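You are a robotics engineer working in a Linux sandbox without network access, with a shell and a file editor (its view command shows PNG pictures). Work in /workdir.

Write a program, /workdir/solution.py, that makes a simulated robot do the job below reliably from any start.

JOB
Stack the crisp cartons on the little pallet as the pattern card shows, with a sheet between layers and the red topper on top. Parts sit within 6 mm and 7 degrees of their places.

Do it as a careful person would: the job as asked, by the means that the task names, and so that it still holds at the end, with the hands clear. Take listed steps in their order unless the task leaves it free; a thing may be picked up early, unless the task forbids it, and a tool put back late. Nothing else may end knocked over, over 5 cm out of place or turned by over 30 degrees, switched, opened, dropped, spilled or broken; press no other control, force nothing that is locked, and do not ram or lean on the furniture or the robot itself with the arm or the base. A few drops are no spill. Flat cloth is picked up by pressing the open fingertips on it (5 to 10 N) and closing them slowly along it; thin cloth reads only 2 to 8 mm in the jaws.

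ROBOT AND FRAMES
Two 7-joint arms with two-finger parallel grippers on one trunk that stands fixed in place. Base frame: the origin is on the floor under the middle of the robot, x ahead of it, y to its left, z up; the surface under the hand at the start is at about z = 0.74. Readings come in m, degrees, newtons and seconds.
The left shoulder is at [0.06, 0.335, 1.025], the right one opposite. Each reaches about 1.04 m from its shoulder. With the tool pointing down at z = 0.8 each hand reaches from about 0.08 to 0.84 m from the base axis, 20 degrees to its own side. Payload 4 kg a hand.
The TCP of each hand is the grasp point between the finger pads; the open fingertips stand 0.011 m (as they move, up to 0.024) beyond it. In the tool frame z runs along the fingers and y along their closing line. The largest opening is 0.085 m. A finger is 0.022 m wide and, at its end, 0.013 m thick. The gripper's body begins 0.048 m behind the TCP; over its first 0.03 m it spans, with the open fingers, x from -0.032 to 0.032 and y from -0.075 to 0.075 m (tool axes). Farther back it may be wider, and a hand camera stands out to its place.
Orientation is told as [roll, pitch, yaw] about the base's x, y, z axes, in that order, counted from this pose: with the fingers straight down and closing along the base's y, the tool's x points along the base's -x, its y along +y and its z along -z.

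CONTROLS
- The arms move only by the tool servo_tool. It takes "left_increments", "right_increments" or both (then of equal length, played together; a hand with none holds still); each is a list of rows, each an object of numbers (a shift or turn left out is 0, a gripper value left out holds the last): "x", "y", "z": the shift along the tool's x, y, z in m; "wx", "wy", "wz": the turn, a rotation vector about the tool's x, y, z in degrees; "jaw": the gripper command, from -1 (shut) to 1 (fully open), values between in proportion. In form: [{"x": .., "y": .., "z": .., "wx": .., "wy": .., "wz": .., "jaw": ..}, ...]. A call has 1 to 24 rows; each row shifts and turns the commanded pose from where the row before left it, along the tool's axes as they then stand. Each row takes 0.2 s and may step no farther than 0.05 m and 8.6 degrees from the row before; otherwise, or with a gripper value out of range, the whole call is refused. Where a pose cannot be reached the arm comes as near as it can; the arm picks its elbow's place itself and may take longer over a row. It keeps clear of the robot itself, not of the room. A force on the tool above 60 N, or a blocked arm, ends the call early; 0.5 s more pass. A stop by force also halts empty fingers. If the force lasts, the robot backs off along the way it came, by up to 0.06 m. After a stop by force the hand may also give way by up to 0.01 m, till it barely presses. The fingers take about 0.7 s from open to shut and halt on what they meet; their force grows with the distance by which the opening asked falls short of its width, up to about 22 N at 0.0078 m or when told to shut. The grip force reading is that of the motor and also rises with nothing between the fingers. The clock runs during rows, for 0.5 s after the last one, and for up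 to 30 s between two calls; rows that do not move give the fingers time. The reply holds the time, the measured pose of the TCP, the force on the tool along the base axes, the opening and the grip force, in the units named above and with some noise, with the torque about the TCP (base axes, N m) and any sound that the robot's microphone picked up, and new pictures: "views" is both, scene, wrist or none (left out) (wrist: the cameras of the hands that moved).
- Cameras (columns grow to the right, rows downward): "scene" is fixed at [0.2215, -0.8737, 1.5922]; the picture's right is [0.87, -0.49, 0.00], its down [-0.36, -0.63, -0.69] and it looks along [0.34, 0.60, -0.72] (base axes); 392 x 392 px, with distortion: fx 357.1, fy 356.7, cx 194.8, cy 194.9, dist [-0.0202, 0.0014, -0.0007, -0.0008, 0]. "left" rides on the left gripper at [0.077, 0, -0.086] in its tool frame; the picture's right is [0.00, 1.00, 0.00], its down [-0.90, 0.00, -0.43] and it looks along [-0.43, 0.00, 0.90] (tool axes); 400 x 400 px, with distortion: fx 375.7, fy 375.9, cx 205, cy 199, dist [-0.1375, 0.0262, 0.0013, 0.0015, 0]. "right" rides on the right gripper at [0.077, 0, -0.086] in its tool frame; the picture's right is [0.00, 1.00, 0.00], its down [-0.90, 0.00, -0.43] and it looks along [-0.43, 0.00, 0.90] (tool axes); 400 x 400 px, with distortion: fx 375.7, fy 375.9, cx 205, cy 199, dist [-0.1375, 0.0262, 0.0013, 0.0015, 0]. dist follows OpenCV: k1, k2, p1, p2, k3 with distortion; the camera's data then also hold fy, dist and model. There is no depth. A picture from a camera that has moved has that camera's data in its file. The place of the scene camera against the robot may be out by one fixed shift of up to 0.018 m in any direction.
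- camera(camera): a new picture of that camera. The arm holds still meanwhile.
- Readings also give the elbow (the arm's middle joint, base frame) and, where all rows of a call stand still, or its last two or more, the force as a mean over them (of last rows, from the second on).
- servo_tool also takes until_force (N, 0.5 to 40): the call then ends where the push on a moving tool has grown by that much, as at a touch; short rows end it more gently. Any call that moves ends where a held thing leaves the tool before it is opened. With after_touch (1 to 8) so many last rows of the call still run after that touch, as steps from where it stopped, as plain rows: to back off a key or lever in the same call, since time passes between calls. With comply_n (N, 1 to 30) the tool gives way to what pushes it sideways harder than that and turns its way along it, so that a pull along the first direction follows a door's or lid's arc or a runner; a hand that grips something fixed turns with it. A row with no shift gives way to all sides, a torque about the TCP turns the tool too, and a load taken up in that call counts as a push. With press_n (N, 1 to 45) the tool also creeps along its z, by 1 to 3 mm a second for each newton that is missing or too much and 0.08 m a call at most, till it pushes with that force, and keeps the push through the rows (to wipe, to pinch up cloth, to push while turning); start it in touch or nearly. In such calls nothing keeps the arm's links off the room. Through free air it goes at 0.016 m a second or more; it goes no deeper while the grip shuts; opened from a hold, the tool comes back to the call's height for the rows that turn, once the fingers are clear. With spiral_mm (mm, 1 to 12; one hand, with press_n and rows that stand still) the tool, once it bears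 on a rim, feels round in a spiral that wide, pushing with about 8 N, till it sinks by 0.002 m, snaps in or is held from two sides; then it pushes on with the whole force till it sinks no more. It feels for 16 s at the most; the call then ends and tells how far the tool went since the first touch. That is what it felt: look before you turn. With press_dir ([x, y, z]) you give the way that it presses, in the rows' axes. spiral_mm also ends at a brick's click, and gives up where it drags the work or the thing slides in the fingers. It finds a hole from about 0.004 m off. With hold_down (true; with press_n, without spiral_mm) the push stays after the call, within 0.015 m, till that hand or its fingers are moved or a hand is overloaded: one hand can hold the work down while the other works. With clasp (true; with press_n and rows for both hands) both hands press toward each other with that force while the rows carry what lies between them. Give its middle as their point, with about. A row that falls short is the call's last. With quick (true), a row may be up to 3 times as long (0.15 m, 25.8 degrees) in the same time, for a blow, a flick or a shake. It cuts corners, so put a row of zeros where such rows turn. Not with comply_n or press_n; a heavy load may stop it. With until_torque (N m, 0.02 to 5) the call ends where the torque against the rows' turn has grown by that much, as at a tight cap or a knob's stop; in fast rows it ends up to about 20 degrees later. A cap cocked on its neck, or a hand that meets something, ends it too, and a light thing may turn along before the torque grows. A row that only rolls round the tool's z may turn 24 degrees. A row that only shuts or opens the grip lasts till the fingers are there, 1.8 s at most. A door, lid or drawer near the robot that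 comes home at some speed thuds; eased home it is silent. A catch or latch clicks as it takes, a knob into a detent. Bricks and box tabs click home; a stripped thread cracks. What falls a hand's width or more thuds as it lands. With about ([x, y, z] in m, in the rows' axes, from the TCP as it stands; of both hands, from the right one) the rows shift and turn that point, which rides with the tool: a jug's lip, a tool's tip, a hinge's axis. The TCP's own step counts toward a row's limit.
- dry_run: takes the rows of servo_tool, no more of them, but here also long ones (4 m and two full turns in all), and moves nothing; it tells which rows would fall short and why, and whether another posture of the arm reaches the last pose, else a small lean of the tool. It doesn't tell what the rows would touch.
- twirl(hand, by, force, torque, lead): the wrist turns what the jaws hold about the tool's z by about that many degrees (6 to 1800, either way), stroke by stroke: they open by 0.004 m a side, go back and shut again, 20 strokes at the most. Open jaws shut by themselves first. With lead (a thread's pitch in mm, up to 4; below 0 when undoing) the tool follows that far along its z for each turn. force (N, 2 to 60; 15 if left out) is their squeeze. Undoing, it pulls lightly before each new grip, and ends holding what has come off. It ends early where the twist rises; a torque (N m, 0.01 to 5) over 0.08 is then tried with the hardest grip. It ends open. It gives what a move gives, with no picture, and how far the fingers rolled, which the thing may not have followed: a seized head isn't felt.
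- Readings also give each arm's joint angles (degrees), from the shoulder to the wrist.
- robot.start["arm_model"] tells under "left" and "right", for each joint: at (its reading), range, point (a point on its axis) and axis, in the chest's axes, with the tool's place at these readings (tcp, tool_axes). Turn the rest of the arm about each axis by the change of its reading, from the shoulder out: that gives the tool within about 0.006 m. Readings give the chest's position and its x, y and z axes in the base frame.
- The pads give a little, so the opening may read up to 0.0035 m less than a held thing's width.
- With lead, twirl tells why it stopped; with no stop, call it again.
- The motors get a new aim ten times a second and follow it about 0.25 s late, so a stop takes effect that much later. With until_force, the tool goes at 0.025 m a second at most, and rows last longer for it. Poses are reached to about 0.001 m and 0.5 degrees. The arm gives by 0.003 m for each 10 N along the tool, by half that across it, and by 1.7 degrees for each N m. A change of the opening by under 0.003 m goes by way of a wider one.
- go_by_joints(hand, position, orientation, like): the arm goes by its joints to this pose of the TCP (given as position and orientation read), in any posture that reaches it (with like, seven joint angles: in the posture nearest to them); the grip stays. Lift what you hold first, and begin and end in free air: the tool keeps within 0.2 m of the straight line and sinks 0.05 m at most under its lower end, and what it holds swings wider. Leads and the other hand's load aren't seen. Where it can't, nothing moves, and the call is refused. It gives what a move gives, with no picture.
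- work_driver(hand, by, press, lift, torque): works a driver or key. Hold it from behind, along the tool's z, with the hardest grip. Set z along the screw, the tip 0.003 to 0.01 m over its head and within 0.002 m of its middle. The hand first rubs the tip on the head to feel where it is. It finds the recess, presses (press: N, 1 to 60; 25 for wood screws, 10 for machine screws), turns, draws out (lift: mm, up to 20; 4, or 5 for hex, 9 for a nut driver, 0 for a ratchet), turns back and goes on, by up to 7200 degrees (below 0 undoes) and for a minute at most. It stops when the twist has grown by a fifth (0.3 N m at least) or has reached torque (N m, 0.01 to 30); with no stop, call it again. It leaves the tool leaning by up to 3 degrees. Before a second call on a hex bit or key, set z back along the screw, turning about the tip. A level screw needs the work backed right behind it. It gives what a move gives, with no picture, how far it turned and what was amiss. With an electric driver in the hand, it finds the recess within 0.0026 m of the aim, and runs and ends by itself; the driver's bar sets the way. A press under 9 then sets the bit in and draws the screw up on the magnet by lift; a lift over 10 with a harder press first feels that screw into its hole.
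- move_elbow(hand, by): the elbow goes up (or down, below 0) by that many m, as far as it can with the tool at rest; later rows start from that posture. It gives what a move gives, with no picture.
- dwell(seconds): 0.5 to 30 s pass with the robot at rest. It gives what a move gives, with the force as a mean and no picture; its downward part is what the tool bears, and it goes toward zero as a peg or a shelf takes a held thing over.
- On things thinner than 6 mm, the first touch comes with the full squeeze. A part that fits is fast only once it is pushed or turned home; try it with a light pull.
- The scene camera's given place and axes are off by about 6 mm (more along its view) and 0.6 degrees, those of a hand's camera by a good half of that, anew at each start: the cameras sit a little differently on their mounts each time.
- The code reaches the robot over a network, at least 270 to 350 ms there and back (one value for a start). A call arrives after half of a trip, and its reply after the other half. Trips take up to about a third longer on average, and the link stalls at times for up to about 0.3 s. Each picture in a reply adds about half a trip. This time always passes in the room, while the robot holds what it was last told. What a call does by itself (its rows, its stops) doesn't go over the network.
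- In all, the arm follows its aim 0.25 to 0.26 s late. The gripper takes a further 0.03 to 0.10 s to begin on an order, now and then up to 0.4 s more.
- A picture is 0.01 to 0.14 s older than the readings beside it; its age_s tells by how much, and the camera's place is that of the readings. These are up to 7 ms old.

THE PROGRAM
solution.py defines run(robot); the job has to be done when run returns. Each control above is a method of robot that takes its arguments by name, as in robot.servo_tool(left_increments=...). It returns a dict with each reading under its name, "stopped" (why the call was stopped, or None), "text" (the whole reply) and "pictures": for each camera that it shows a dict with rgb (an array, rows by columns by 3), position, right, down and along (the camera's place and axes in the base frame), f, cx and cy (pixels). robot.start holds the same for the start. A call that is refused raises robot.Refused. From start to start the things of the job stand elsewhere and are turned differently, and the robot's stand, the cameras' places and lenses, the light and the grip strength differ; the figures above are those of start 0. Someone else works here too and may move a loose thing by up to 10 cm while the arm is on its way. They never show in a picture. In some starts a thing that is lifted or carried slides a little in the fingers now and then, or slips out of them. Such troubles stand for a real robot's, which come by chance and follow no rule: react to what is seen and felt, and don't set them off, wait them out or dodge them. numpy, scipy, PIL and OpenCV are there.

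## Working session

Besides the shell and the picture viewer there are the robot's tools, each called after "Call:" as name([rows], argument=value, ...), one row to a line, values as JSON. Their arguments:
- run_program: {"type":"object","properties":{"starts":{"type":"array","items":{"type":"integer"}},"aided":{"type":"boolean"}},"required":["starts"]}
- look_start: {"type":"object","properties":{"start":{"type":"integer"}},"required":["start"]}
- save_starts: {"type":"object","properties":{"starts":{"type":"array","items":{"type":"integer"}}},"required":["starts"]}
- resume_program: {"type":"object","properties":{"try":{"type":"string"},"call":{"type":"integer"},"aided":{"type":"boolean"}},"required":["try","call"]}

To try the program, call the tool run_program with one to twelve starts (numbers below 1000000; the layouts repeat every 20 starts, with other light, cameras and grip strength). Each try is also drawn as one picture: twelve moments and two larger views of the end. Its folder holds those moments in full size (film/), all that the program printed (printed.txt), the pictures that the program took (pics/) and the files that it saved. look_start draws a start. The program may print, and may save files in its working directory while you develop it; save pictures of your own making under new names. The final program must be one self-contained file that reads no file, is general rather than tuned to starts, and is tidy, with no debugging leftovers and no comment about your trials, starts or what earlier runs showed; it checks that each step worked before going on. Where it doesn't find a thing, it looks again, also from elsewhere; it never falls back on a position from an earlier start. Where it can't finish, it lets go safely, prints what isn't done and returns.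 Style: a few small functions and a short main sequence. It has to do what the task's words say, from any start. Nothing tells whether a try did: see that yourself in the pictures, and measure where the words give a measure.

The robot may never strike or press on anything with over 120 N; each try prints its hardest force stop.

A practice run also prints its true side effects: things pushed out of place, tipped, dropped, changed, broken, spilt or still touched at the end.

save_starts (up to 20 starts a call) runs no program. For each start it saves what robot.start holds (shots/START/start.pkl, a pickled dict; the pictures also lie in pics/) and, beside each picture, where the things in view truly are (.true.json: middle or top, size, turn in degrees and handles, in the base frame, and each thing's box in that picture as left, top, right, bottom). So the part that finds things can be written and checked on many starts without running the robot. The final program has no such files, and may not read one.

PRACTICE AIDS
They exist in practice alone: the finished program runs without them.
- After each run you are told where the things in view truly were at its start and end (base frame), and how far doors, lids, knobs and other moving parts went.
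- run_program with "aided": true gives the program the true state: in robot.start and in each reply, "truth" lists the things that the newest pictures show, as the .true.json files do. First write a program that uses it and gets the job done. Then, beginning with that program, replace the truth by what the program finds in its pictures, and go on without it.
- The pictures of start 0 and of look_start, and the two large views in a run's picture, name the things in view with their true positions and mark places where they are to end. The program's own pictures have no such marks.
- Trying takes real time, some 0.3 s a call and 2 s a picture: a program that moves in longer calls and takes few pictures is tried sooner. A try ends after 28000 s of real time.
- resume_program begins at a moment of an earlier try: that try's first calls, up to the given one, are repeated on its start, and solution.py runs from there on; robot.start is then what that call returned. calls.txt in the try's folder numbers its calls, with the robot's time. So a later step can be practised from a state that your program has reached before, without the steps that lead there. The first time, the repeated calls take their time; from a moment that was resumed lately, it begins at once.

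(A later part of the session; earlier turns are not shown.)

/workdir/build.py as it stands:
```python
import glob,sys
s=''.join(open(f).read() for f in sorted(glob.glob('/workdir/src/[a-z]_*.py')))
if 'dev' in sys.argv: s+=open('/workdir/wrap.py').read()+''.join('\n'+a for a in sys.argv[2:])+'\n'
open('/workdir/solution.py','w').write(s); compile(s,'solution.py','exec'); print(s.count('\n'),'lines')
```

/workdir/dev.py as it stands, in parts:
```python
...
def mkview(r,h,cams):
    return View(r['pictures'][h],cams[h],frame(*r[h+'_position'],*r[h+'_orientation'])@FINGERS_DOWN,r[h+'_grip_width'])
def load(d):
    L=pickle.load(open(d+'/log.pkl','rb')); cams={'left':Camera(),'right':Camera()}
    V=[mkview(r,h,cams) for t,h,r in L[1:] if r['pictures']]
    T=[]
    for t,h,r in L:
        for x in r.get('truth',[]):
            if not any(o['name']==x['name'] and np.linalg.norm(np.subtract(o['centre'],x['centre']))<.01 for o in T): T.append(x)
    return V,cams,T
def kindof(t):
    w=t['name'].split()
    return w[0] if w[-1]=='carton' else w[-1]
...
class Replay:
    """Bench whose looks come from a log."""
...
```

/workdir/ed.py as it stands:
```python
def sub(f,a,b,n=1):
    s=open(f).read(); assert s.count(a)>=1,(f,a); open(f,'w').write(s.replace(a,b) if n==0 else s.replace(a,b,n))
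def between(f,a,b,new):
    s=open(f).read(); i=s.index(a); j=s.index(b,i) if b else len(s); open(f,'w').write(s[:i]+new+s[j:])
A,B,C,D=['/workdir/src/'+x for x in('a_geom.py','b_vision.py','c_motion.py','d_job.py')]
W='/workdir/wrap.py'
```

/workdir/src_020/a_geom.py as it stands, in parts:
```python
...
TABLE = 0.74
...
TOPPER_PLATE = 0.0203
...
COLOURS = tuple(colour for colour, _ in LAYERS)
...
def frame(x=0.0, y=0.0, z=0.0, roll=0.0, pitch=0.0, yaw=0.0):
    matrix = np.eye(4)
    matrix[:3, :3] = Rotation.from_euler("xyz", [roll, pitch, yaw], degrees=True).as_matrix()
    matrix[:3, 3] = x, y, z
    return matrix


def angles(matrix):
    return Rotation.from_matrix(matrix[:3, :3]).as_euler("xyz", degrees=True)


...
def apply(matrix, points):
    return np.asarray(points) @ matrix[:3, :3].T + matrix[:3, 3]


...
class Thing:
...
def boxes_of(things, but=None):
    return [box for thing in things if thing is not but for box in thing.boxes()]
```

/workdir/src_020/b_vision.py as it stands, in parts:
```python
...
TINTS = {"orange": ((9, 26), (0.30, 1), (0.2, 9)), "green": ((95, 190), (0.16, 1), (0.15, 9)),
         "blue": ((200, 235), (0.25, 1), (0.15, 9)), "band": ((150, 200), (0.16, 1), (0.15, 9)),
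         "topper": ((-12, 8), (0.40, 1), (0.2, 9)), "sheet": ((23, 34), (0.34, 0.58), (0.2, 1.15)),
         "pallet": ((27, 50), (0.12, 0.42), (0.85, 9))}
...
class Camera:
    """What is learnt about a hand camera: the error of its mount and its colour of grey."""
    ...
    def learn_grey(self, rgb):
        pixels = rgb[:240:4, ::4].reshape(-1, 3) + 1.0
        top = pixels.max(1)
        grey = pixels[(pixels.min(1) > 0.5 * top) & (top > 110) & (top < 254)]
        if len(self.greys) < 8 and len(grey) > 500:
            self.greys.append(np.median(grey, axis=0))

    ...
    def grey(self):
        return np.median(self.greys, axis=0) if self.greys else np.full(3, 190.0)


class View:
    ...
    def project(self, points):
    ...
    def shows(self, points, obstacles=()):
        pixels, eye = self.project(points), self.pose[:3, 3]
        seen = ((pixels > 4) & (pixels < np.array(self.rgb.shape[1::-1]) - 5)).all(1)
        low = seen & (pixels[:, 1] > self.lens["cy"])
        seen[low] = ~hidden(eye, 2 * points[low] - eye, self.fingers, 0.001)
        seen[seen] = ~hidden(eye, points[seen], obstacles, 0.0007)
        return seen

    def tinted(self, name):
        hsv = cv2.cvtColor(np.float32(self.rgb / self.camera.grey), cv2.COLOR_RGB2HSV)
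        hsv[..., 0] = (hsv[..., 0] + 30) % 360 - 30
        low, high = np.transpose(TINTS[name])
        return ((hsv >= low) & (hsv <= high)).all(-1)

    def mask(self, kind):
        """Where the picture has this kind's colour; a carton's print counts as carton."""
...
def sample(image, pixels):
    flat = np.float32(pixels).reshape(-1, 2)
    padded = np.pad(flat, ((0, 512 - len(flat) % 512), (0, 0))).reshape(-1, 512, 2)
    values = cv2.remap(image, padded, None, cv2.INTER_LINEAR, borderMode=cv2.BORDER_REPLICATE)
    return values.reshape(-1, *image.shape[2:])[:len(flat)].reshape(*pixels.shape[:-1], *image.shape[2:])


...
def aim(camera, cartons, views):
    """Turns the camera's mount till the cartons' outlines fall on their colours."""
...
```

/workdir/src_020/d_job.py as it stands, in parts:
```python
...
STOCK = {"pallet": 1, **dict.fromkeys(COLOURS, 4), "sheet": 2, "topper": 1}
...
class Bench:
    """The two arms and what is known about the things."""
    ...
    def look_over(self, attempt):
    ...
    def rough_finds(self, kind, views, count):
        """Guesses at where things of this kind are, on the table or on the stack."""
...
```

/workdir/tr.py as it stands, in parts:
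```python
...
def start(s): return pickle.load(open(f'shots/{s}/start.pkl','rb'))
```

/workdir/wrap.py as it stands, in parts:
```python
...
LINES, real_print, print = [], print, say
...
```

```bash
cd /workdir && export OMP_NUM_THREADS=1 && cat mont.py && cat > t42.py <<'E'
from dev import *
np.set_printoptions(precision=3,suppress=True,linewidth=200)
r=Replay('runs/020_start815'); b=r.bench
for a in b.arms: a.unwind=lambda:None
V=b.look_over(0)
ims=[]
for v in V[:6]:
    im=v.lens['rgb'][...,::-1].copy(); ims.append(im)
for v in V[:6]:
    ims.append(np.uint8(np.dstack([v.mask('pallet'),v.tinted('band'),v.tinted('orange')])*255))
cv2.imwrite('v/m.png',np.vstack([np.hstack(ims[i:i+3]) for i in (0,6,3,9)]))
print([a.camera.grey for a in b.arms])
for f in b.rough_finds('orange',V,6): print(f.place,angles(f.pose))
E
python3 t42.py
```

```text
import cv2,sys,numpy as np
def mont(files,out,cols=3,scale=1.,rot=False):
    ims=[]
    for f in files:
        im=cv2.imread(f) if isinstance(f,str) else f
        if rot: im=im[::-1,::-1]
        im=cv2.resize(im,(int(400*scale),)*2,interpolation=cv2.INTER_CUBIC if scale>1 else cv2.INTER_AREA)
        if isinstance(f,str): cv2.putText(im,f.split('/')[-1][:-4],(3,14),0,.45,(255,0,255),1,cv2.LINE_AA)
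        ims.append(im)
    while len(ims)%cols: ims.append(ims[0]*0)
    cv2.imwrite(out,np.vstack([np.hstack(ims[i:i+cols]) for i in range(0,len(ims),cols)]))
if __name__=='__main__':
    mont(sys.argv[4:],'v/m.png',int(sys.argv[1]),float(sys.argv[2]),sys.argv[3]=='r')
[array([220.486, 213.681, 188.532], dtype=float32), array([192.468, 189.104, 164.727], dtype=float32)]
[0.456 0.158 0.773] [ 0.  0. 80.]
[0.291 0.044 0.773] [ 0.  0. 80.]
[0.789 0.29  0.773] [ 0.  0. 40.]
[0.543 0.026 0.773] [ 0.  0. 65.]
[0.708 0.326 0.773] [ 0.  0. 75.]
[0.723 0.245 0.773] [  0.   0. 105.]
```

View /workdir/v/m.png

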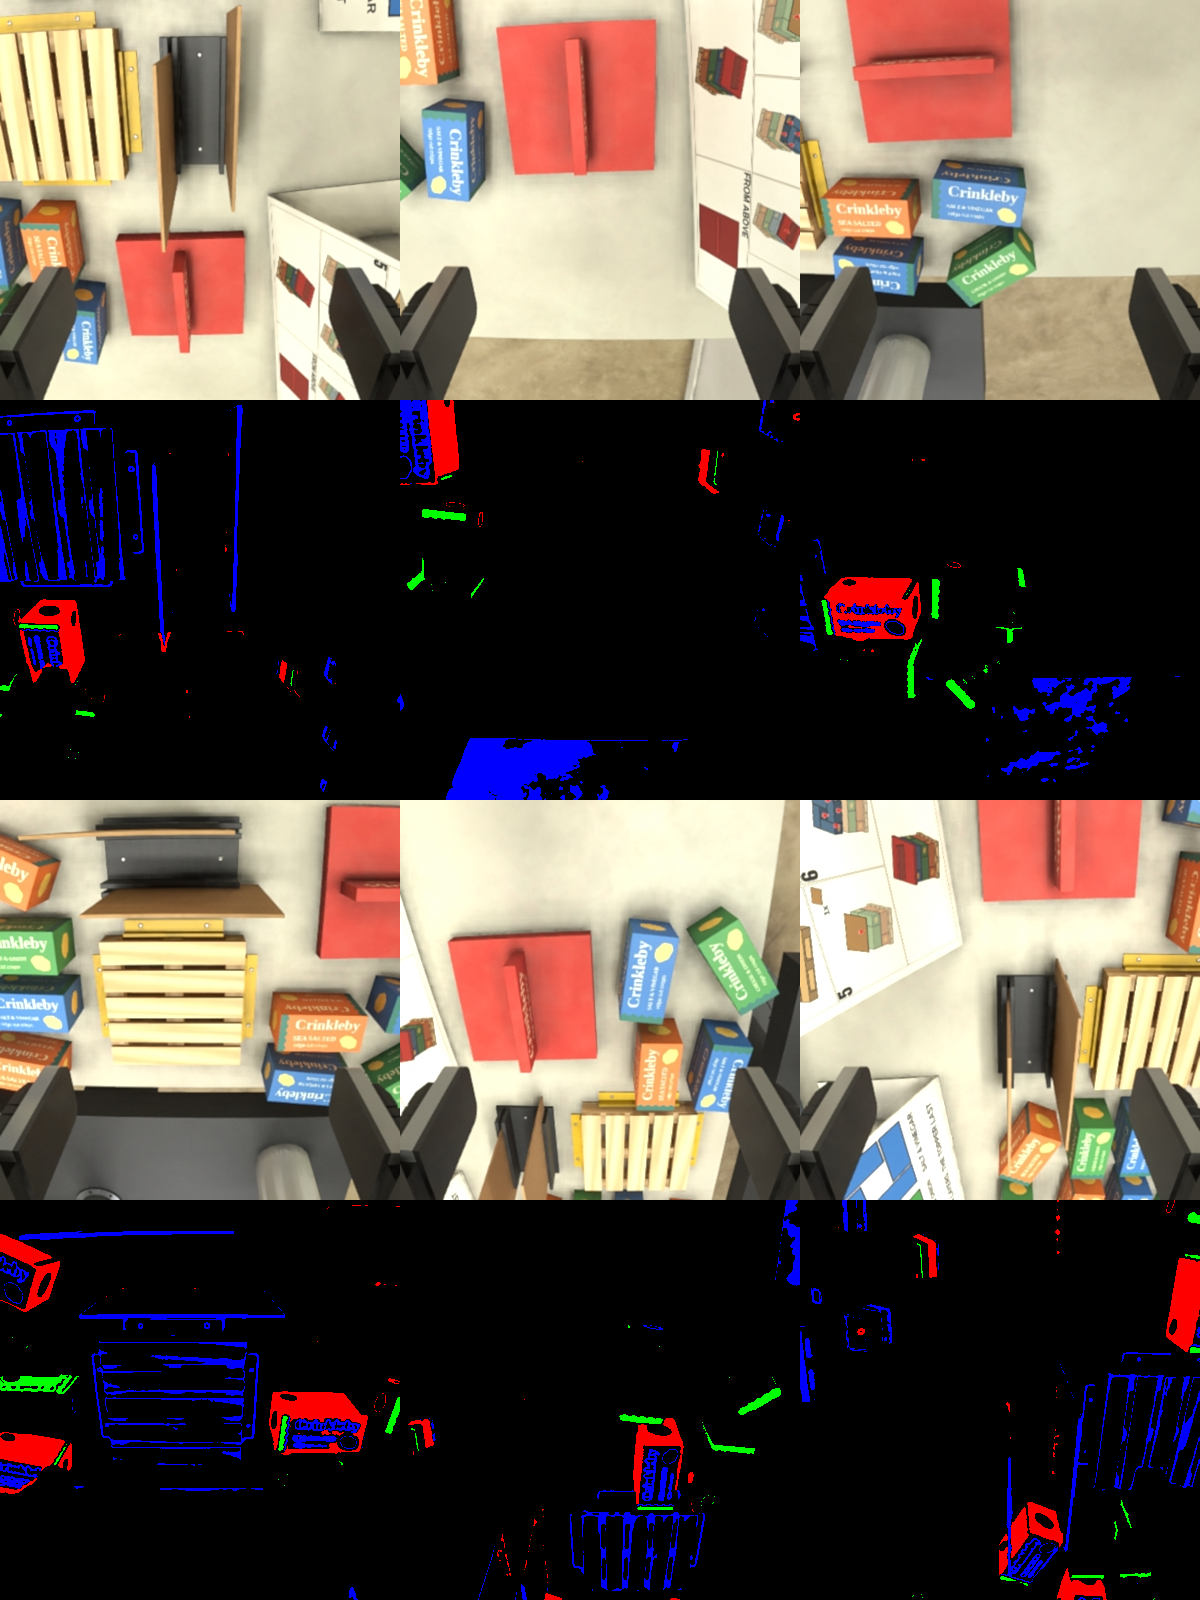

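```bash
cd /workdir && export OMP_NUM_THREADS=1 && cat tr.py; cat runs/020_start815/pics/008_right.json | head -c 900; echo; ls runs | wc -l; ls runs/*/log.pkl | wc -l; du -sh runs; df -h . | tail -1; head -14 runs/015_start1000/calls.txt; ls runs/015_start1000/pics | head -40 | tr '\n' ' '
```

```text
import json,pickle,numpy as np
def truth(s):
    out=[]
    for c in ['scene','left','right']:
        for t in json.load(open(f'shots/{s}/pics/000_{c}.true.json'))['things']:
            if not any(o['name']==t['name'] and o['centre']==t['centre'] for o in out): out.append(t)
    return out
def start(s): return pickle.load(open(f'shots/{s}/start.pkl','rb'))
{"position": [0.5519, -0.0759, 1.1818], "right": [1.0, 0.0008, 0.0008], "down": [0.0005, -0.9032, 0.4293], "along": [0.001, -0.4293, -0.9032], "f": 375.7, "cx": 205.0, "cy": 199.0, "fy": 375.9, "dist": [-0.1375, 0.0262, 0.0013, 0.0015, 0], "model": "radial", "age_s": 0.035}
116
37
3.1G	runs
/dev/vda        252G  4.6G   77G   6% /
1 0.9 s servo_tool
2 5.8 s go_by_joints
3 7.1 s servo_tool
4 12.3 s go_by_joints
5 17.0 s servo_tool
6 18.2 s servo_tool
7 21.5 s servo_tool
8 22.8 s servo_tool
9 26.4 s servo_tool
10 27.7 s servo_tool
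11 31.1 s servo_tool
12 32.4 s servo_tool
13 36.2 s servo_tool
14 37.5 s servo_toolls: cannot access 'runs/015_start1000/pics': No such file or directory
```

```bash
cd /workdir && export OMP_NUM_THREADS=1 && for d in runs/*; do echo -n "$(basename $d):$(ls $d/pics 2>/dev/null | wc -l):$([ -f $d/log.pkl ] && echo L) "; done; echo; ls shots | wc -l
```

```text
003_start0:0: 004_start0:0: 005_start0:0: 005_start1:0: 005_start3:0: 005_start8:0: 006_start0:0: 006_start13:0: 007_start112:0: 007_start139:0: 007_start22:0: 007_start44:0: 007_start67:0: 007_start89:0: 008_start0:0: 009_start0:0: 009_start3:0: 009_start8:0: 010_start0:0: 010_start205:0: 010_start210:0: 010_start3:0: 011_start205:0: 011_start221:0: 011_start242:0: 011_start264:0: 011_start286:0: 011_start307:0: 011_start329:0: 011_start351:0: 011_start372:0: 011_start394:0: 011_start416:0: 011_start438:0: 012_start242:0: 012_start286:0: 013_start508:0: 013_start513:0: 013_start515:0: 013_start517:0: 013_start519:0: 013_start520:0: 013_start523:0: 013_start530:0: 013_start552:0: 013_start578:0: 013_start584:0: 013_start591:0: 014_start600:0: 014_start601:0: 014_start602:0:L 014_start603:0: 014_start604:0: 014_start609:0:L 014_start610:0:L 014_start611:0: 014_start613:0:L 014_start614:0:L 014_start617:0: 014_start619:0:L 015_start1000:0: 015_start1021:0: 015_start1042:0: 015_start1063:0: 015_start1084:0: 015_start1105:0: 015_start1126:0: 015_start1147:0: 015_start1168:0: 015_start1189:0: 015_start1210:0: 015_start1231:0: 016_start700:0: 016_start702:0:L 016_start703:0: 016_start704:0: 016_start709:0:L 016_start711:0: 016_start714:0: 016_start719:0:L 017_start720:0: 017_start721:0: 017_start725:0: 017_start726:0: 017_start727:0: 017_start728:0: 017_start730:0: 017_start732:0: 018_start725:306:L 018_start726:302:L 018_start727:256:L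 018_start728:366:L 018_start730:382:L 018_start733:238:L 018_start735:314:L 018_start736:368:L 019_start741:270:L 019_start742:324:L 019_start746:200:L 019_start748:308:L 019_start750:358:L 019_start753:348:L 019_start755:330:L 019_start758:336:L 020_start800:244:L 020_start801:298:L 020_start802:278:L 020_start803:316:L 020_start804:254:L 020_start805:274:L 020_start806:216:L 020_start807:216:L 020_start808:274:L 020_start809:216:L 020_start815:292:L 020_start818:216:L 
20
```

```bash
cd /workdir && export OMP_NUM_THREADS=1 && mkdir -p firsts && cat > t43.py <<'E'
import pickle,glob,os
for f in sorted(glob.glob('runs/*/log.pkl')):
    o='firsts/%s.pkl'%f.split('/')[1]
    if os.path.exists(o): continue
    try: L=[r for n,name,k,r in pickle.load(open(f,'rb')) if r and r.get('pictures')][:16]
    except Exception as e: print(f,e); continue
    pickle.dump([(0,'x',{},r) for r in L],open(o,'wb'))
E
python3 t43.py; ls firsts | wc -l; cat > t44.py <<'E'
from dev import *
from tr import truth
np.set_printoptions(precision=2,suppress=True,linewidth=220)
def firsts(f):
    L=[x[3] for x in pickle.load(open(f,'rb'))][:12]; cams={'left':Camera(),'right':Camera()}
    V=[mkview(r,list(r['pictures'])[0],cams) for r in L]
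    T=[]
    for r in L:
        for x in r.get('truth',[]):
            if not any(o['name']==x['name'] and np.linalg.norm(np.subtract(o['centre'],x['centre']))<.01 for o in T): T.append(x)
    things=[]
    for t in T:
        k=kindof(t)
        if k in STOCK:
            x,y,z=t['centre']; things.append(Thing(k,frame(x,y,{'pallet':.772,'topper':.74}.get(k,z),roll=90*(k=='sheet'),yaw=t['yaw'])))
    return V,cams,things
if __name__=='__main__':
  for f in sorted(glob.glob('firsts/*.pkl')):
    V,cams,things=firsts(f)
    out=[]
    for kind in ('pallet','orange','green','blue','topper'):
        H=[]
        for t in things:
            if t.kind!=kind: continue
            if kind=='pallet': P=np.array([(x,.0355*i,0) for x in np.linspace(-.07,.07,8) for i in range(-2,3)])
            elif kind=='topper': P=np.array([(x,y,TOPPER_PLATE) for x in np.linspace(-.06,.06,6) for y in (-.06,-.04,.04,.06)])
            else: P=np.array([(x,y,.033) for x in np.linspace(-.035,.035,8) for y in np.linspace(-.018,.018,5)])
            P=apply(t.pose,P)
            for v in V[:6]:
                s=v.shows(P,boxes_of(things,but=t))
                if s.any(): H.append(sample(v.rgb,v.project(P[s])))
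        H=np.vstack(H); hsv=cv2.cvtColor(np.float32(H[None]/cams['right'].grey),cv2.COLOR_RGB2HSV)[0]; hsv[:,0]=(hsv[:,0]+30)%360-30
        sat=hsv[hsv[:,1]>=np.median(hsv[:,1])] if kind in COLOURS else hsv
        out.append('%s %3d %.2f %.2f'%(kind[0],*np.median(sat,0))+(' clip%.2f'%np.mean(H.max(1)>250)))
    print(f[-7:-4],cams['right'].grey.round(),cams['left'].grey.round(),' | '.join(out),flush=True)
E
python3 t44.py
```

```text
37
602 [208. 188. 155.] [184. 172. 141.] p  45 0.22 1.22 clip0.88 | o  23 0.53 1.21 clip0.73 | g 128 0.38 0.96 clip0.03 | b 216 0.56 1.23 clip0.03 | t   2 0.63 1.02 clip0.05
609 [174. 160. 132.] [172. 168. 141.] p  36 0.26 1.32 clip0.07 | o  21 0.60 1.37 clip0.11 | g 129 0.39 0.98 clip0.02 | b 216 0.58 1.24 clip0.01 | t   1 0.62 1.04 clip0.00
610 [184. 169. 135.] [169. 165. 135.] p  34 0.28 1.31 clip0.23 | o  21 0.57 1.36 clip0.49 | g 130 0.39 0.97 clip0.02 | b 217 0.55 1.25 clip0.03 | t   1 0.61 1.08 clip0.00
613 [194. 184. 150.] [180. 171. 137.] p  35 0.24 1.31 clip0.64 | o  21 0.58 1.30 clip0.70 | g 132 0.39 0.91 clip0.03 | b 217 0.57 1.23 clip0.03 | t   0 0.61 1.09 clip0.00
614 [171. 156. 125.] [181. 174. 148.] p  33 0.26 1.36 clip0.04 | o  20 0.63 1.44 clip0.29 | g 131 0.40 0.96 clip0.02 | b 218 0.59 1.23 clip0.02 | t   0 0.61 1.07 clip0.00
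619 [191. 184. 146.] [183. 174. 149.] p  30 0.24 1.27 clip0.28 | o  20 0.60 1.31 clip0.51 | g 136 0.40 0.92 clip0.04 | b 218 0.60 1.23 clip0.04 | t   0 0.60 0.98 clip0.00
702 [192. 184. 155.] [198. 183. 154.] p  38 0.23 1.27 clip0.44 | o  21 0.57 1.25 clip0.25 | g 130 0.39 0.89 clip0.01 | b 217 0.58 1.14 clip0.01 | t   1 0.62 1.03 clip0.00
709 [193. 181. 147.] [180. 173. 143.] p  37 0.24 1.24 clip0.25 | o  20 0.55 1.24 clip0.13 | g 132 0.37 0.94 clip0.01 | b 217 0.58 1.22 clip0.01 | t   1 0.61 1.07 clip0.00
719 [181. 177. 146.] [168. 173. 154.] p  30 0.24 1.33 clip0.16 | o  20 0.61 1.36 clip0.44 | g 135 0.40 0.95 clip0.04 | b 218 0.59 1.26 clip0.03 | t   0 0.60 1.03 clip0.00
725 [180. 167. 136.] [185. 174. 139.] p  35 0.27 1.28 clip0.07 | o  21 0.61 1.30 clip0.09 | g 131 0.40 0.91 clip0.00 | b 217 0.59 1.17 clip0.01 | t   1 0.62 1.06 clip0.00
726 [184. 174. 141.] [200. 194. 165.] p  36 0.22 1.34 clip0.40 | o  20 0.56 1.34 clip0.28 | g 134 0.39 0.93 clip0.04 | b 217 0.59 1.22 clip0.02 | t   0 0.61 1.04 clip0.00
727 [162. 160. 135.] [150. 150. 131.] p  31 0.27 1.37 clip0.15 | o  20 0.63 1.38 clip0.05 | g 132 0.40 0.95 clip0.00 | b 217 0.59 1.27 clip0.01 | t   0 0.62 1.08 clip0.00
728 [193. 188. 159.] [187. 185. 155.] p  38 0.26 1.31 clip0.65 | o  22 0.60 1.30 clip0.61 | g 131 0.40 0.93 clip0.02 | b 216 0.58 1.22 clip0.04 | t   1 0.61 1.05 clip0.00
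730 [172. 169. 143.] [177. 178. 152.] p  36 0.24 1.32 clip0.00 | o  20 0.59 1.32 clip0.02 | g 133 0.39 0.94 clip0.01 | b 217 0.58 1.23 clip0.00 | t   0 0.61 1.02 clip0.00
733 [199. 190. 148.] [175. 171. 143.] p  37 0.22 1.27 clip0.64 | o  22 0.54 1.26 clip0.70 | g 133 0.38 0.94 clip0.03 | b 218 0.57 1.26 clip0.04 | t   0 0.61 1.04 clip0.00
735 [179. 167. 137.] [180. 173. 140.] p  35 0.26 1.23 clip0.14 | o  21 0.60 1.31 clip0.14 | g 131 0.39 0.95 clip0.01 | b 217 0.57 1.23 clip0.01 | t   1 0.61 1.04 clip0.00
736 [182. 179. 144.] [182. 174. 139.] p  32 0.23 1.33 clip0.25 | o  20 0.56 1.33 clip0.39 | g 133 0.38 0.93 clip0.01 | b 218 0.58 1.23 clip0.01 | t   0 0.61 1.08 clip0.00
741 [203. 189. 155.] [196. 184. 150.] p  45 0.17 1.25 clip0.66 | o  22 0.53 1.22 clip0.41 | g 132 0.37 1.00 clip0.02 | b 217 0.57 1.28 clip0.04 | t   1 0.61 1.10 clip0.00
742 [172. 169. 142.] [159. 147. 120.] p  33 0.28 1.26 clip0.02 | o  20 0.64 1.35 clip0.04 | g 133 0.42 0.93 clip0.01 | b 217 0.60 1.23 clip0.02 | t   0 0.62 1.01 clip0.00
746 [177. 168. 136.] [175. 166. 141.] p  35 0.23 1.31 clip0.01 | o  20 0.57 1.32 clip0.10 | g 133 0.39 0.93 clip0.00 | b 218 0.58 1.28 clip0.01 | t   0 0.61 1.07 clip0.00
748 [178. 168. 139.] [166. 160. 134.] p  33 0.26 1.33 clip0.20 | o  20 0.64 1.37 clip0.27 | g 133 0.39 0.95 clip0.01 | b 218 0.59 1.22 clip0.02 | t   0 0.61 1.01 clip0.00
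750 [168. 154. 126.] [172. 159. 134.] p  35 0.28 1.26 clip0.00 | o  20 0.63 1.31 clip0.08 | g 129 0.41 0.88 clip0.00 | b 217 0.59 1.18 clip0.01 | t   1 0.62 1.07 clip0.00
753 [167. 157. 129.] [167. 154. 126.] p  33 0.28 1.34 clip0.13 | o  21 0.62 1.35 clip0.25 | g 131 0.40 0.92 clip0.02 | b 217 0.58 1.28 clip0.01 | t   1 0.62 1.06 clip0.00
755 [197. 192. 160.] [164. 166. 137.] p  35 0.27 1.26 clip0.41 | o  21 0.64 1.28 clip0.64 | g 133 0.42 0.90 clip0.04 | b 217 0.59 1.20 clip0.04 | t   1 0.60 1.06 clip0.00
758 [171. 162. 136.] [176. 172. 141.] p  35 0.23 1.30 clip0.00 | o  20 0.57 1.32 clip0.00 | g 135 0.40 0.96 clip0.00 | b 218 0.60 1.28 clip0.00 | t   0 0.61 1.04 clip0.00
800 [172. 166. 135.] [173. 169. 142.] p  32 0.27 1.27 clip0.02 | o  20 0.63 1.33 clip0.12 | g 133 0.40 0.96 clip0.01 | b 218 0.59 1.24 clip0.02 | t   0 0.61 1.06 clip0.00
801 [183. 175. 144.] [182. 169. 136.] p  37 0.25 1.34 clip0.43 | o  21 0.61 1.22 clip0.16 | g 132 0.39 0.90 clip0.01 | b 216 0.58 1.23 clip0.01 | t   1 0.61 1.09 clip0.00
802 [202. 197. 161.] [183. 178. 145.] p  36 0.22 1.25 clip0.55 | o  21 0.54 1.24 clip0.37 | g 134 0.40 0.90 clip0.03 | b 217 0.59 1.23 clip0.03 | t   0 0.60 1.04 clip0.00
803 [177. 171. 137.] [162. 164. 138.] p  35 0.25 1.43 clip0.59 | o  20 0.61 1.39 clip0.35 | g 133 0.40 0.96 clip0.03 | b 217 0.59 1.27 clip0.01 | t   0 0.61 1.08 clip0.00
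804 [212. 197. 161.] [210. 201. 168.] p  54 0.15 1.20 clip0.94 | o  24 0.49 1.18 clip0.56 | g 129 0.40 0.91 clip0.03 | b 216 0.57 1.21 clip0.03 | t   1 0.61 1.10 clip0.09
805 [209. 195. 163.] [196. 189. 163.] p  41 0.21 1.21 clip0.55 | o  23 0.53 1.20 clip0.52 | g 131 0.39 0.82 clip0.04 | b 216 0.57 1.17 clip0.03 | t   1 0.61 1.04 clip0.07
806 [183. 169. 139.] [180. 176. 151.] p  33 0.28 1.34 clip0.39 | o  20 0.63 1.36 clip0.32 | g 130 0.41 0.93 clip0.05 | b 217 0.58 1.21 clip0.03 | t   0 0.62 1.07 clip0.00
807 [190. 186. 154.] [217. 204. 172.] p  37 0.18 1.26 clip0.10 | o  19 0.51 1.23 clip0.16 | g 134 0.37 0.94 clip0.01 | b 218 0.58 1.25 clip0.01 | t   0 0.61 1.08 clip0.00
808 [214. 195. 156.] [186. 182. 147.] p  56 0.17 1.19 clip0.99 | o  24 0.56 1.18 clip0.66 | g 131 0.40 0.90 clip0.02 | b 216 0.58 1.23 clip0.04 | t   1 0.60 1.07 clip0.13
809 [203. 174. 140.] [171. 163. 132.] p  44 0.21 1.25 clip0.86 | o  24 0.55 1.24 clip0.62 | g 129 0.38 0.93 clip0.03 | b 216 0.58 1.21 clip0.04 | t   1 0.61 1.07 clip0.00
815 [220. 214. 189.] [192. 189. 165.] p  74 0.12 1.19 clip1.00 | o  28 0.47 1.14 clip0.84 | g 132 0.37 0.98 clip0.13 | b 216 0.56 1.23 clip0.20 | t   1 0.60 1.11 clip0.33
818 [196. 187. 155.] [175. 183. 156.] p  36 0.24 1.29 clip0.64 | o  21 0.55 1.28 clip0.66 | g 132 0.38 0.97 clip0.05 | b 217 0.57 1.25 clip0.05 | t   0 0.61 1.08 clip0.00
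```

Call:
save_starts(starts=[2000,2001,2002,2003,2004,2005,2006,2007,2008,2009,2010,2011,2012,2013,2014,2015,2016,2017,2018,2019])

```text
shots/2000: start.pkl, pics/000_scene.true.json, pics/000_right.true.json, pics/000_left.true.json
shots/2001: start.pkl, pics/000_scene.true.json, pics/000_right.true.json, pics/000_left.true.json
shots/2002: start.pkl, pics/000_scene.true.json, pics/000_right.true.json, pics/000_left.true.json
shots/2003: start.pkl, pics/000_scene.true.json, pics/000_right.true.json, pics/000_left.true.json
shots/2004: start.pkl, pics/000_scene.true.json, pics/000_right.true.json, pics/000_left.true.json
shots/2005: start.pkl, pics/000_scene.true.json, pics/000_right.true.json, pics/000_left.true.json
shots/2006: start.pkl, pics/000_scene.true.json, pics/000_right.true.json, pics/000_left.true.json
shots/2007: start.pkl, pics/000_scene.true.json, pics/000_right.true.json, pics/000_left.true.json
shots/2008: start.pkl, pics/000_scene.true.json, pics/000_right.true.json, pics/000_left.true.json
shots/2009: start.pkl, pics/000_scene.true.json, pics/000_right.true.json, pics/000_left.true.json
shots/2010: start.pkl, pics/000_scene.true.json, pics/000_right.true.json, pics/000_left.true.json
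shots/2011: start.pkl, pics/000_scene.true.json, pics/000_right.true.json, pics/000_left.true.json
shots/2012: start.pkl, pics/000_scene.true.json, pics/000_right.true.json, pics/000_left.true.json
shots/2013: start.pkl, pics/000_scene.true.json, pics/000_right.true.json, pics/000_left.true.json
shots/2014: start.pkl, pics/000_scene.true.json, pics/000_right.true.json, pics/000_left.true.json
shots/2015: start.pkl, pics/000_scene.true.json, pics/000_right.true.json, pics/000_left.true.json
shots/2016: start.pkl, pics/000_scene.true.json, pics/000_right.true.json, pics/000_left.true.json
shots/2017: start.pkl, pics/000_scene.true.json, pics/000_right.true.json, pics/000_left.true.json
shots/2018: start.pkl, pics/000_scene.true.json, pics/000_right.true.json, pics/000_left.true.json
shots/2019: start.pkl, pics/000_scene.true.json, pics/000_right.true.json, pics/000_left.true.json
```

```bash
ls /workdir/shots | wc -l
```

```text
40
```

Call:
save_starts(starts=[2020,2021,2022,2023,2024,2025,2026,2027,2028,2029,2030,2031,2032,2033,2034,2035,2036,2037,2038,2039])

```text
shots/2020: start.pkl, pics/000_scene.true.json, pics/000_right.true.json, pics/000_left.true.json
shots/2021: start.pkl, pics/000_scene.true.json, pics/000_right.true.json, pics/000_left.true.json
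shots/2022: start.pkl, pics/000_scene.true.json, pics/000_right.true.json, pics/000_left.true.json
shots/2023: start.pkl, pics/000_scene.true.json, pics/000_right.true.json, pics/000_left.true.json
shots/2024: start.pkl, pics/000_scene.true.json, pics/000_right.true.json, pics/000_left.true.json
shots/2025: start.pkl, pics/000_scene.true.json, pics/000_right.true.json, pics/000_left.true.json
shots/2026: start.pkl, pics/000_scene.true.json, pics/000_right.true.json, pics/000_left.true.json
shots/2027: start.pkl, pics/000_scene.true.json, pics/000_right.true.json, pics/000_left.true.json
shots/2028: start.pkl, pics/000_scene.true.json, pics/000_right.true.json, pics/000_left.true.json
shots/2029: start.pkl, pics/000_scene.true.json, pics/000_right.true.json, pics/000_left.true.json
shots/2030: start.pkl, pics/000_scene.true.json, pics/000_right.true.json, pics/000_left.true.json
shots/2031: start.pkl, pics/000_scene.true.json, pics/000_right.true.json, pics/000_left.true.json
shots/2032: start.pkl, pics/000_scene.true.json, pics/000_right.true.json, pics/000_left.true.json
shots/2033: start.pkl, pics/000_scene.true.json, pics/000_right.true.json, pics/000_left.true.json
shots/2034: start.pkl, pics/000_scene.true.json, pics/000_right.true.json, pics/000_left.true.json
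shots/2035: start.pkl, pics/000_scene.true.json, pics/000_right.true.json, pics/000_left.true.json
shots/2036: start.pkl, pics/000_scene.true.json, pics/000_right.true.json, pics/000_left.true.json
shots/2037: start.pkl, pics/000_scene.true.json, pics/000_right.true.json, pics/000_left.true.json
shots/2038: start.pkl, pics/000_scene.true.json, pics/000_right.true.json, pics/000_left.true.json
shots/2039: start.pkl, pics/000_scene.true.json, pics/000_right.true.json, pics/000_left.true.json
```

Call:
save_starts(starts=[2040,2041,2042,2043,2044,2045,2046,2047,2048,2049,2050,2051,2052,2053,2054,2055,2056,2057,2058,2059])

```text
shots/2040: start.pkl, pics/000_scene.true.json, pics/000_right.true.json, pics/000_left.true.json
shots/2041: start.pkl, pics/000_scene.true.json, pics/000_right.true.json, pics/000_left.true.json
shots/2042: start.pkl, pics/000_scene.true.json, pics/000_right.true.json, pics/000_left.true.json
shots/2043: start.pkl, pics/000_scene.true.json, pics/000_right.true.json, pics/000_left.true.json
shots/2044: start.pkl, pics/000_scene.true.json, pics/000_right.true.json, pics/000_left.true.json
shots/2045: start.pkl, pics/000_scene.true.json, pics/000_right.true.json, pics/000_left.true.json
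shots/2046: start.pkl, pics/000_scene.true.json, pics/000_right.true.json, pics/000_left.true.json
shots/2047: start.pkl, pics/000_scene.true.json, pics/000_right.true.json, pics/000_left.true.json
shots/2048: start.pkl, pics/000_scene.true.json, pics/000_right.true.json, pics/000_left.true.json
shots/2049: start.pkl, pics/000_scene.true.json, pics/000_right.true.json, pics/000_left.true.json
shots/2050: start.pkl, pics/000_scene.true.json, pics/000_right.true.json, pics/000_left.true.json
shots/2051: start.pkl, pics/000_scene.true.json, pics/000_right.true.json, pics/000_left.true.json
shots/2052: start.pkl, pics/000_scene.true.json, pics/000_right.true.json, pics/000_left.true.json
shots/2053: start.pkl, pics/000_scene.true.json, pics/000_right.true.json, pics/000_left.true.json
shots/2054: start.pkl, pics/000_scene.true.json, pics/000_right.true.json, pics/000_left.true.json
shots/2055: start.pkl, pics/000_scene.true.json, pics/000_right.true.json, pics/000_left.true.json
shots/2056: start.pkl, pics/000_scene.true.json, pics/000_right.true.json, pics/000_left.true.json
shots/2057: start.pkl, pics/000_scene.true.json, pics/000_right.true.json, pics/000_left.true.json
shots/2058: start.pkl, pics/000_scene.true.json, pics/000_right.true.json, pics/000_left.true.json
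shots/2059: start.pkl, pics/000_scene.true.json, pics/000_right.true.json, pics/000_left.true.json
```

Call:
save_starts(starts=[2060,2061,2062,2063,2064,2065,2066,2067,2068,2069,2070,2071,2072,2073,2074,2075,2076,2077,2078,2079])

```text
shots/2060: start.pkl, pics/000_scene.true.json, pics/000_right.true.json, pics/000_left.true.json
shots/2061: start.pkl, pics/000_scene.true.json, pics/000_right.true.json, pics/000_left.true.json
shots/2062: start.pkl, pics/000_scene.true.json, pics/000_right.true.json, pics/000_left.true.json
shots/2063: start.pkl, pics/000_scene.true.json, pics/000_right.true.json, pics/000_left.true.json
shots/2064: start.pkl, pics/000_scene.true.json, pics/000_right.true.json, pics/000_left.true.json
shots/2065: start.pkl, pics/000_scene.true.json, pics/000_right.true.json, pics/000_left.true.json
shots/2066: start.pkl, pics/000_scene.true.json, pics/000_right.true.json, pics/000_left.true.json
shots/2067: start.pkl, pics/000_scene.true.json, pics/000_right.true.json, pics/000_left.true.json
shots/2068: start.pkl, pics/000_scene.true.json, pics/000_right.true.json, pics/000_left.true.json
shots/2069: start.pkl, pics/000_scene.true.json, pics/000_right.true.json, pics/000_left.true.json
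shots/2070: start.pkl, pics/000_scene.true.json, pics/000_right.true.json, pics/000_left.true.json
shots/2071: start.pkl, pics/000_scene.true.json, pics/000_right.true.json, pics/000_left.true.json
shots/2072: start.pkl, pics/000_scene.true.json, pics/000_right.true.json, pics/000_left.true.json
shots/2073: start.pkl, pics/000_scene.true.json, pics/000_right.true.json, pics/000_left.true.json
shots/2074: start.pkl, pics/000_scene.true.json, pics/000_right.true.json, pics/000_left.true.json
shots/2075: start.pkl, pics/000_scene.true.json, pics/000_right.true.json, pics/000_left.true.json
shots/2076: start.pkl, pics/000_scene.true.json, pics/000_right.true.json, pics/000_left.true.json
shots/2077: start.pkl, pics/000_scene.true.json, pics/000_right.true.json, pics/000_left.true.json
shots/2078: start.pkl, pics/000_scene.true.json, pics/000_right.true.json, pics/000_left.true.json
shots/2079: start.pkl, pics/000_scene.true.json, pics/000_right.true.json, pics/000_left.true.json
```

Call:
save_starts(starts=[2080,2081,2082,2083,2084,2085,2086,2087,2088,2089,2090,2091,2092,2093,2094,2095,2096,2097,2098,815])

```text
shots/2080: start.pkl, pics/000_scene.true.json, pics/000_right.true.json, pics/000_left.true.json
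shots/2081: start.pkl, pics/000_scene.true.json, pics/000_right.true.json, pics/000_left.true.json
shots/2082: start.pkl, pics/000_scene.true.json, pics/000_right.true.json, pics/000_left.true.json
shots/2083: start.pkl, pics/000_scene.true.json, pics/000_right.true.json, pics/000_left.true.json
shots/2084: start.pkl, pics/000_scene.true.json, pics/000_right.true.json, pics/000_left.true.json
shots/2085: start.pkl, pics/000_scene.true.json, pics/000_right.true.json, pics/000_left.true.json
shots/2086: start.pkl, pics/000_scene.true.json, pics/000_right.true.json, pics/000_left.true.json
shots/2087: start.pkl, pics/000_scene.true.json, pics/000_right.true.json, pics/000_left.true.json
shots/2088: start.pkl, pics/000_scene.true.json, pics/000_right.true.json, pics/000_left.true.json
shots/2089: start.pkl, pics/000_scene.true.json, pics/000_right.true.json, pics/000_left.true.json
shots/2090: start.pkl, pics/000_scene.true.json, pics/000_right.true.json, pics/000_left.true.json
shots/2091: start.pkl, pics/000_scene.true.json, pics/000_right.true.json, pics/000_left.true.json
shots/2092: start.pkl, pics/000_scene.true.json, pics/000_right.true.json, pics/000_left.true.json
shots/2093: start.pkl, pics/000_scene.true.json, pics/000_right.true.json, pics/000_left.true.json
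shots/2094: start.pkl, pics/000_scene.true.json, pics/000_right.true.json, pics/000_left.true.json
shots/2095: start.pkl, pics/000_scene.true.json, pics/000_right.true.json, pics/000_left.true.json
shots/2096: start.pkl, pics/000_scene.true.json, pics/000_right.true.json, pics/000_left.true.json
shots/2097: start.pkl, pics/000_scene.true.json, pics/000_right.true.json, pics/000_left.true.json
shots/2098: start.pkl, pics/000_scene.true.json, pics/000_right.true.json, pics/000_left.true.json
shots/815: start.pkl, pics/000_scene.true.json, pics/000_right.true.json, pics/000_left.true.json
```

```bash
cd /workdir && export OMP_NUM_THREADS=1 && cat > t45.py <<'E'
from dev import *
from tr import start
import os
np.set_printoptions(precision=2,suppress=True,linewidth=220)
rows=[]
for s in sorted(map(int,os.listdir('shots'))):
    S=start(s)
    for h in ('right','left'):
        rgb=np.float32(S['pictures'][h]['rgb']); c=Camera(); c.learn_grey(rgb)
        g=rgb.mean(2); hp=g-cv2.GaussianBlur(g,(0,0),1.5)
        noise=np.percentile(np.abs(hp),30)
        gx=np.hypot(cv2.Sobel(g,-1,1,0),cv2.Sobel(g,-1,0,1)); g2=cv2.GaussianBlur(g,(0,0),1.5); gx2=np.hypot(cv2.Sobel(g2,-1,1,0),cv2.Sobel(g2,-1,0,1))
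        sharp=np.percentile(gx,99)/np.percentile(gx2,99)
        rows.append((s,h=='left',*c.grey,np.mean(rgb.max(2)>=254),noise,sharp,c.grey[0]/c.grey[1],c.grey[2]/c.grey[1]))
R=np.array(rows)
for i,n in ((2,'R'),(5,'clip'),(6,'noise'),(7,'sharp'),(8,'R/G'),(9,'B/G')):
    o=np.argsort(R[:,i]); print(n,np.percentile(R[:,i],[0,5,50,95,100]),'low',['%d%s'%(R[j,0],'rl'[int(R[j,1])]) for j in o[:5]],'high',['%d%s %.2f'%(R[j,0],'rl'[int(R[j,1])],R[j,i]) for j in o[::-1][:6]])
print(R[R[:,0]==815])
E
python3 t45.py
```

```text
R [143.   153.   180.5  203.15 230.  ] low ['7r', '2058l', '10l', '2033l', '2022l'] high ['2044r 230.00', '2007l 219.00', '2009l 213.00', '1r 211.00', '2041r 210.00', '2092l 209.00']
clip [0.   0.   0.01 0.16 0.4 ] low ['7r', '10l', '13r', '18l', '2006r'] high ['2009l 0.40', '815r 0.24', '2044r 0.24', '2031r 0.22', '1l 0.22', '2098r 0.20']
noise [0.35 0.39 0.46 0.56 0.68] low ['2007r', '2038l', '2047l', '2061r', '2072r'] high ['2060r 0.68', '0r 0.64', '2087r 0.62', '2040r 0.60', '2043l 0.58', '2038r 0.58']
sharp [1.44 1.59 1.95 2.89 3.14] low ['2047r', '2061r', '2013r', '2082r', '2068r'] high ['2022l 3.14', '2071l 3.04', '19l 3.00', '2074l 2.98', '2057l 2.98', '2004l 2.95']
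R/G [0.93 0.99 1.07 1.12 1.18] low ['2004l', '2087l', '2051l', '2033l', '4l'] high ['2032r 1.18', '2091r 1.14', '2033r 1.14', '2058r 1.14', '2093r 1.14', '2080l 1.13']
B/G [0.72 0.74 0.81 0.89 0.93] low ['2033r', '2047r', '2014r', '2056r', '2054r'] high ['2082l 0.93', '0l 0.91', '13l 0.90', '2060l 0.90', '2003l 0.90', '2086l 0.90']
[[815.     0.   199.   194.   163.     0.24   0.54   1.75   1.03   0.84]
 [815.     1.   187.   180.   156.     0.06   0.43   2.2    1.04   0.87]]
```

```bash
cd /workdir && python3 mont.py 3 0.9 n shots/2044/pics/000_right.png shots/2007/pics/000_left.png shots/2009/pics/000_left.png shots/815/pics/000_right.png shots/2031/pics/000_right.png shots/2098/pics/000_right.png shots/2047/pics/000_right.png shots/2058/pics/000_left.png shots/2032/pics/000_right.png
```

```text
(no output)
```

View /workdir/v/m.png

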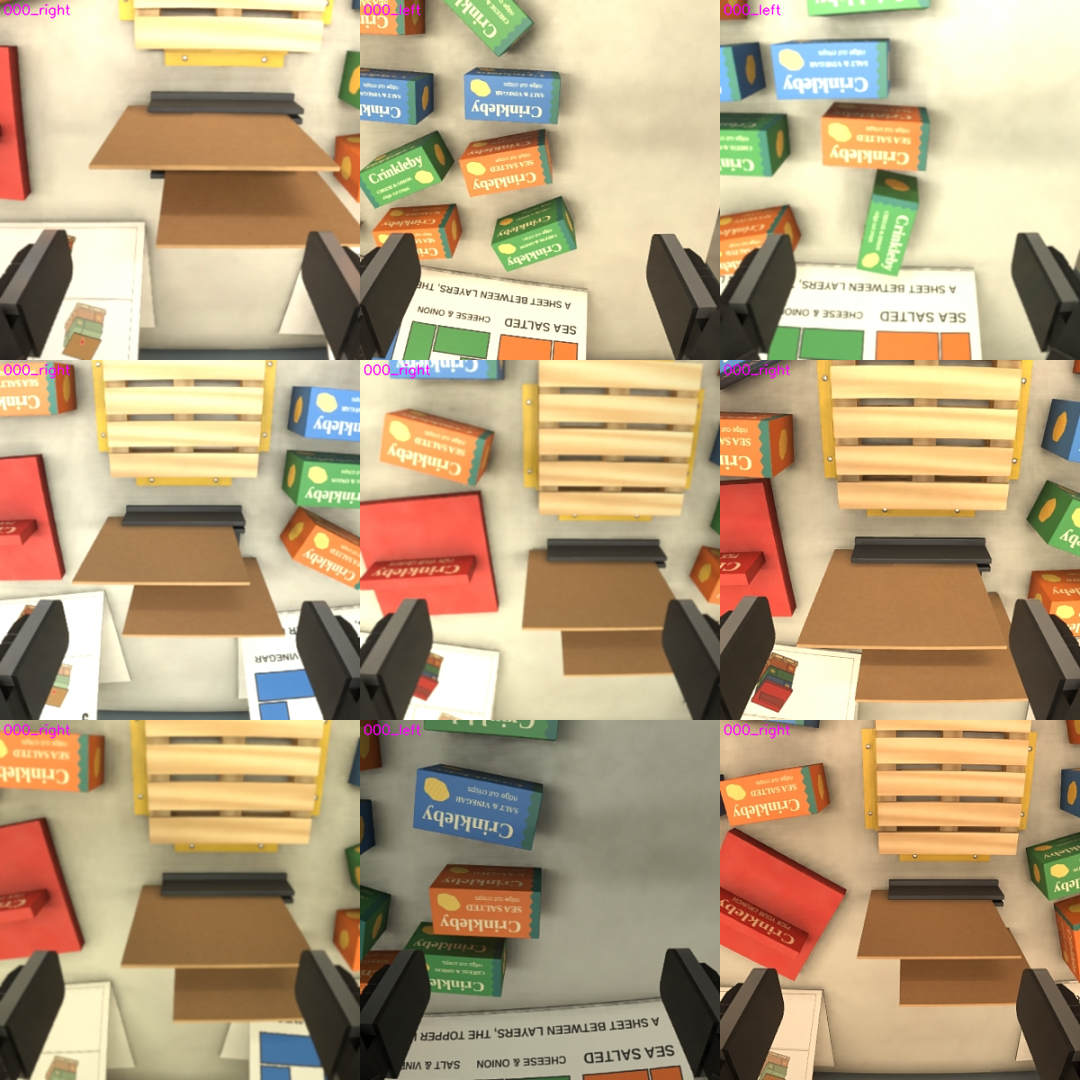

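```bash
cd /workdir && export OMP_NUM_THREADS=1 && python3 - <<'E'
from ed import *
between(B,'    def tinted(self, name):','    def mask(self, kind)','''    def tinted(self, name):
        """Where the picture has this tint, or may have it under a glare that cuts off red and green."""
        low, high = np.transpose(TINTS[name])
        cut, found = self.rgb > 248, False
        for glare in (0, 0.12, 0.24):
            hsv = cv2.cvtColor(np.float32(self.rgb * (1 + cut * (glare, glare / 2, 0)) / self.camera.grey),
                               cv2.COLOR_RGB2HSV)
            hsv[..., 0] = (hsv[..., 0] + 30) % 360 - 30
            found = found | ((hsv >= low) & (hsv <= high)).all(-1)
        return found & ~cut.all(-1)

''')
E
cat > t46.py <<'E'
# rank and score of the true things among the colour guesses, with synthetic gain
from t44 import *
import t44
def bright(f,target):
    L=[x[3] for x in pickle.load(open(f,'rb'))]
    if target:
        V,cams,_=firsts(f)
        for r in L:
            for h,p in r['pictures'].items():
                p['rgb']=np.uint8(np.clip(p['rgb']*(target/cams[h].grey[0]),0,255))
        f='/tmp/f.pkl'; pickle.dump([(0,'x',{},r) for r in L],open(f,'wb'))
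    return f
if __name__=='__main__':
  target=int(sys.argv[1])
  for f in sorted(glob.glob('firsts/*.pkl')):
    if sys.argv[2:] and f.split('start')[1][:-4] not in sys.argv[2:]: continue
    V,cams,things=firsts(bright(f,target)); b=Bench.__new__(Bench); b.built=[]; b.loose=[]; b.level=TABLE
    for c in cams.values(): aim(c,[t for t in things if t.kind in COLOURS],V)
    out=[]
    for kind in ('pallet','orange','green','blue','topper','sheet'):
        b.loose=[t for t in things if t.kind in COLOURS] if kind not in COLOURS else []
        G=b.rough_finds(kind,V,STOCK[kind]+2)
        out.append(kind[0]+':'+''.join(str(next((i for i,g in enumerate(G) if np.linalg.norm(g.place-t.place)<.022),'X')) for t in things if t.kind==kind))
    print(f[7:-4],cams['right'].grey.round(),*out,flush=True)
E
time python3 t46.py 0 815 808 804 809 803 727; python3 t46.py 240 815 808 804 809 803 727 800 741 602
```

```text
018_start727 [162. 160. 135.] p:0 o:3201 g:3021 b:2301 t:0 s:10
020_start803 [177. 171. 137.] p:0 o:2301 g:3120 b:1302 t:0 s:10
020_start804 [212. 197. 161.] p:0 o:2301 g:3021 b:1302 t:0 s:03
020_start808 [214. 195. 156.] p:0 o:2310 g:2130 b:1402 t:0 s:03
020_start809 [203. 174. 140.] p:0 o:3201 g:2031 b:1302 t:0 s:10
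020_start815 [220. 214. 189.] p:0 o:2310 g:3120 b:2301 t:0 s:03
014_start602 [216. 193. 153.] p:0 o:1203 g:3021 b:1320 t:0 s:01
018_start727 [222. 218. 186.] p:0 o:3201 g:2031 b:2301 t:0 s:10
019_start741 [224. 210. 175.] p:X o:2310 g:3120 b:3102 t:0 s:02
020_start800 [213. 205. 168.] p:0 o:3102 g:3120 b:2301 t:0 s:0X
020_start803 [226. 217. 174.] p:0 o:1203 g:3120 b:1302 t:0 s:20
020_start804 [224. 210. 171.] p:0 o:2310 g:3021 b:1302 t:0 s:01
020_start808 [227. 208. 169.] p:1 o:2310 g:2130 b:2401 t:0 s:0X
020_start809 [227. 194. 156.] p:0 o:3201 g:2031 b:1302 t:0 s:10
020_start815 [227. 215. 187.] p:0 o:2310 g:3120 b:2301 t:0 s:0X
real	1m41.426s
user	1m39.939s
sys	0m2.575s
```

```bash
cd /workdir && python3 build.py dev 'STOP = "True"'
```

```text
1661 lines
```

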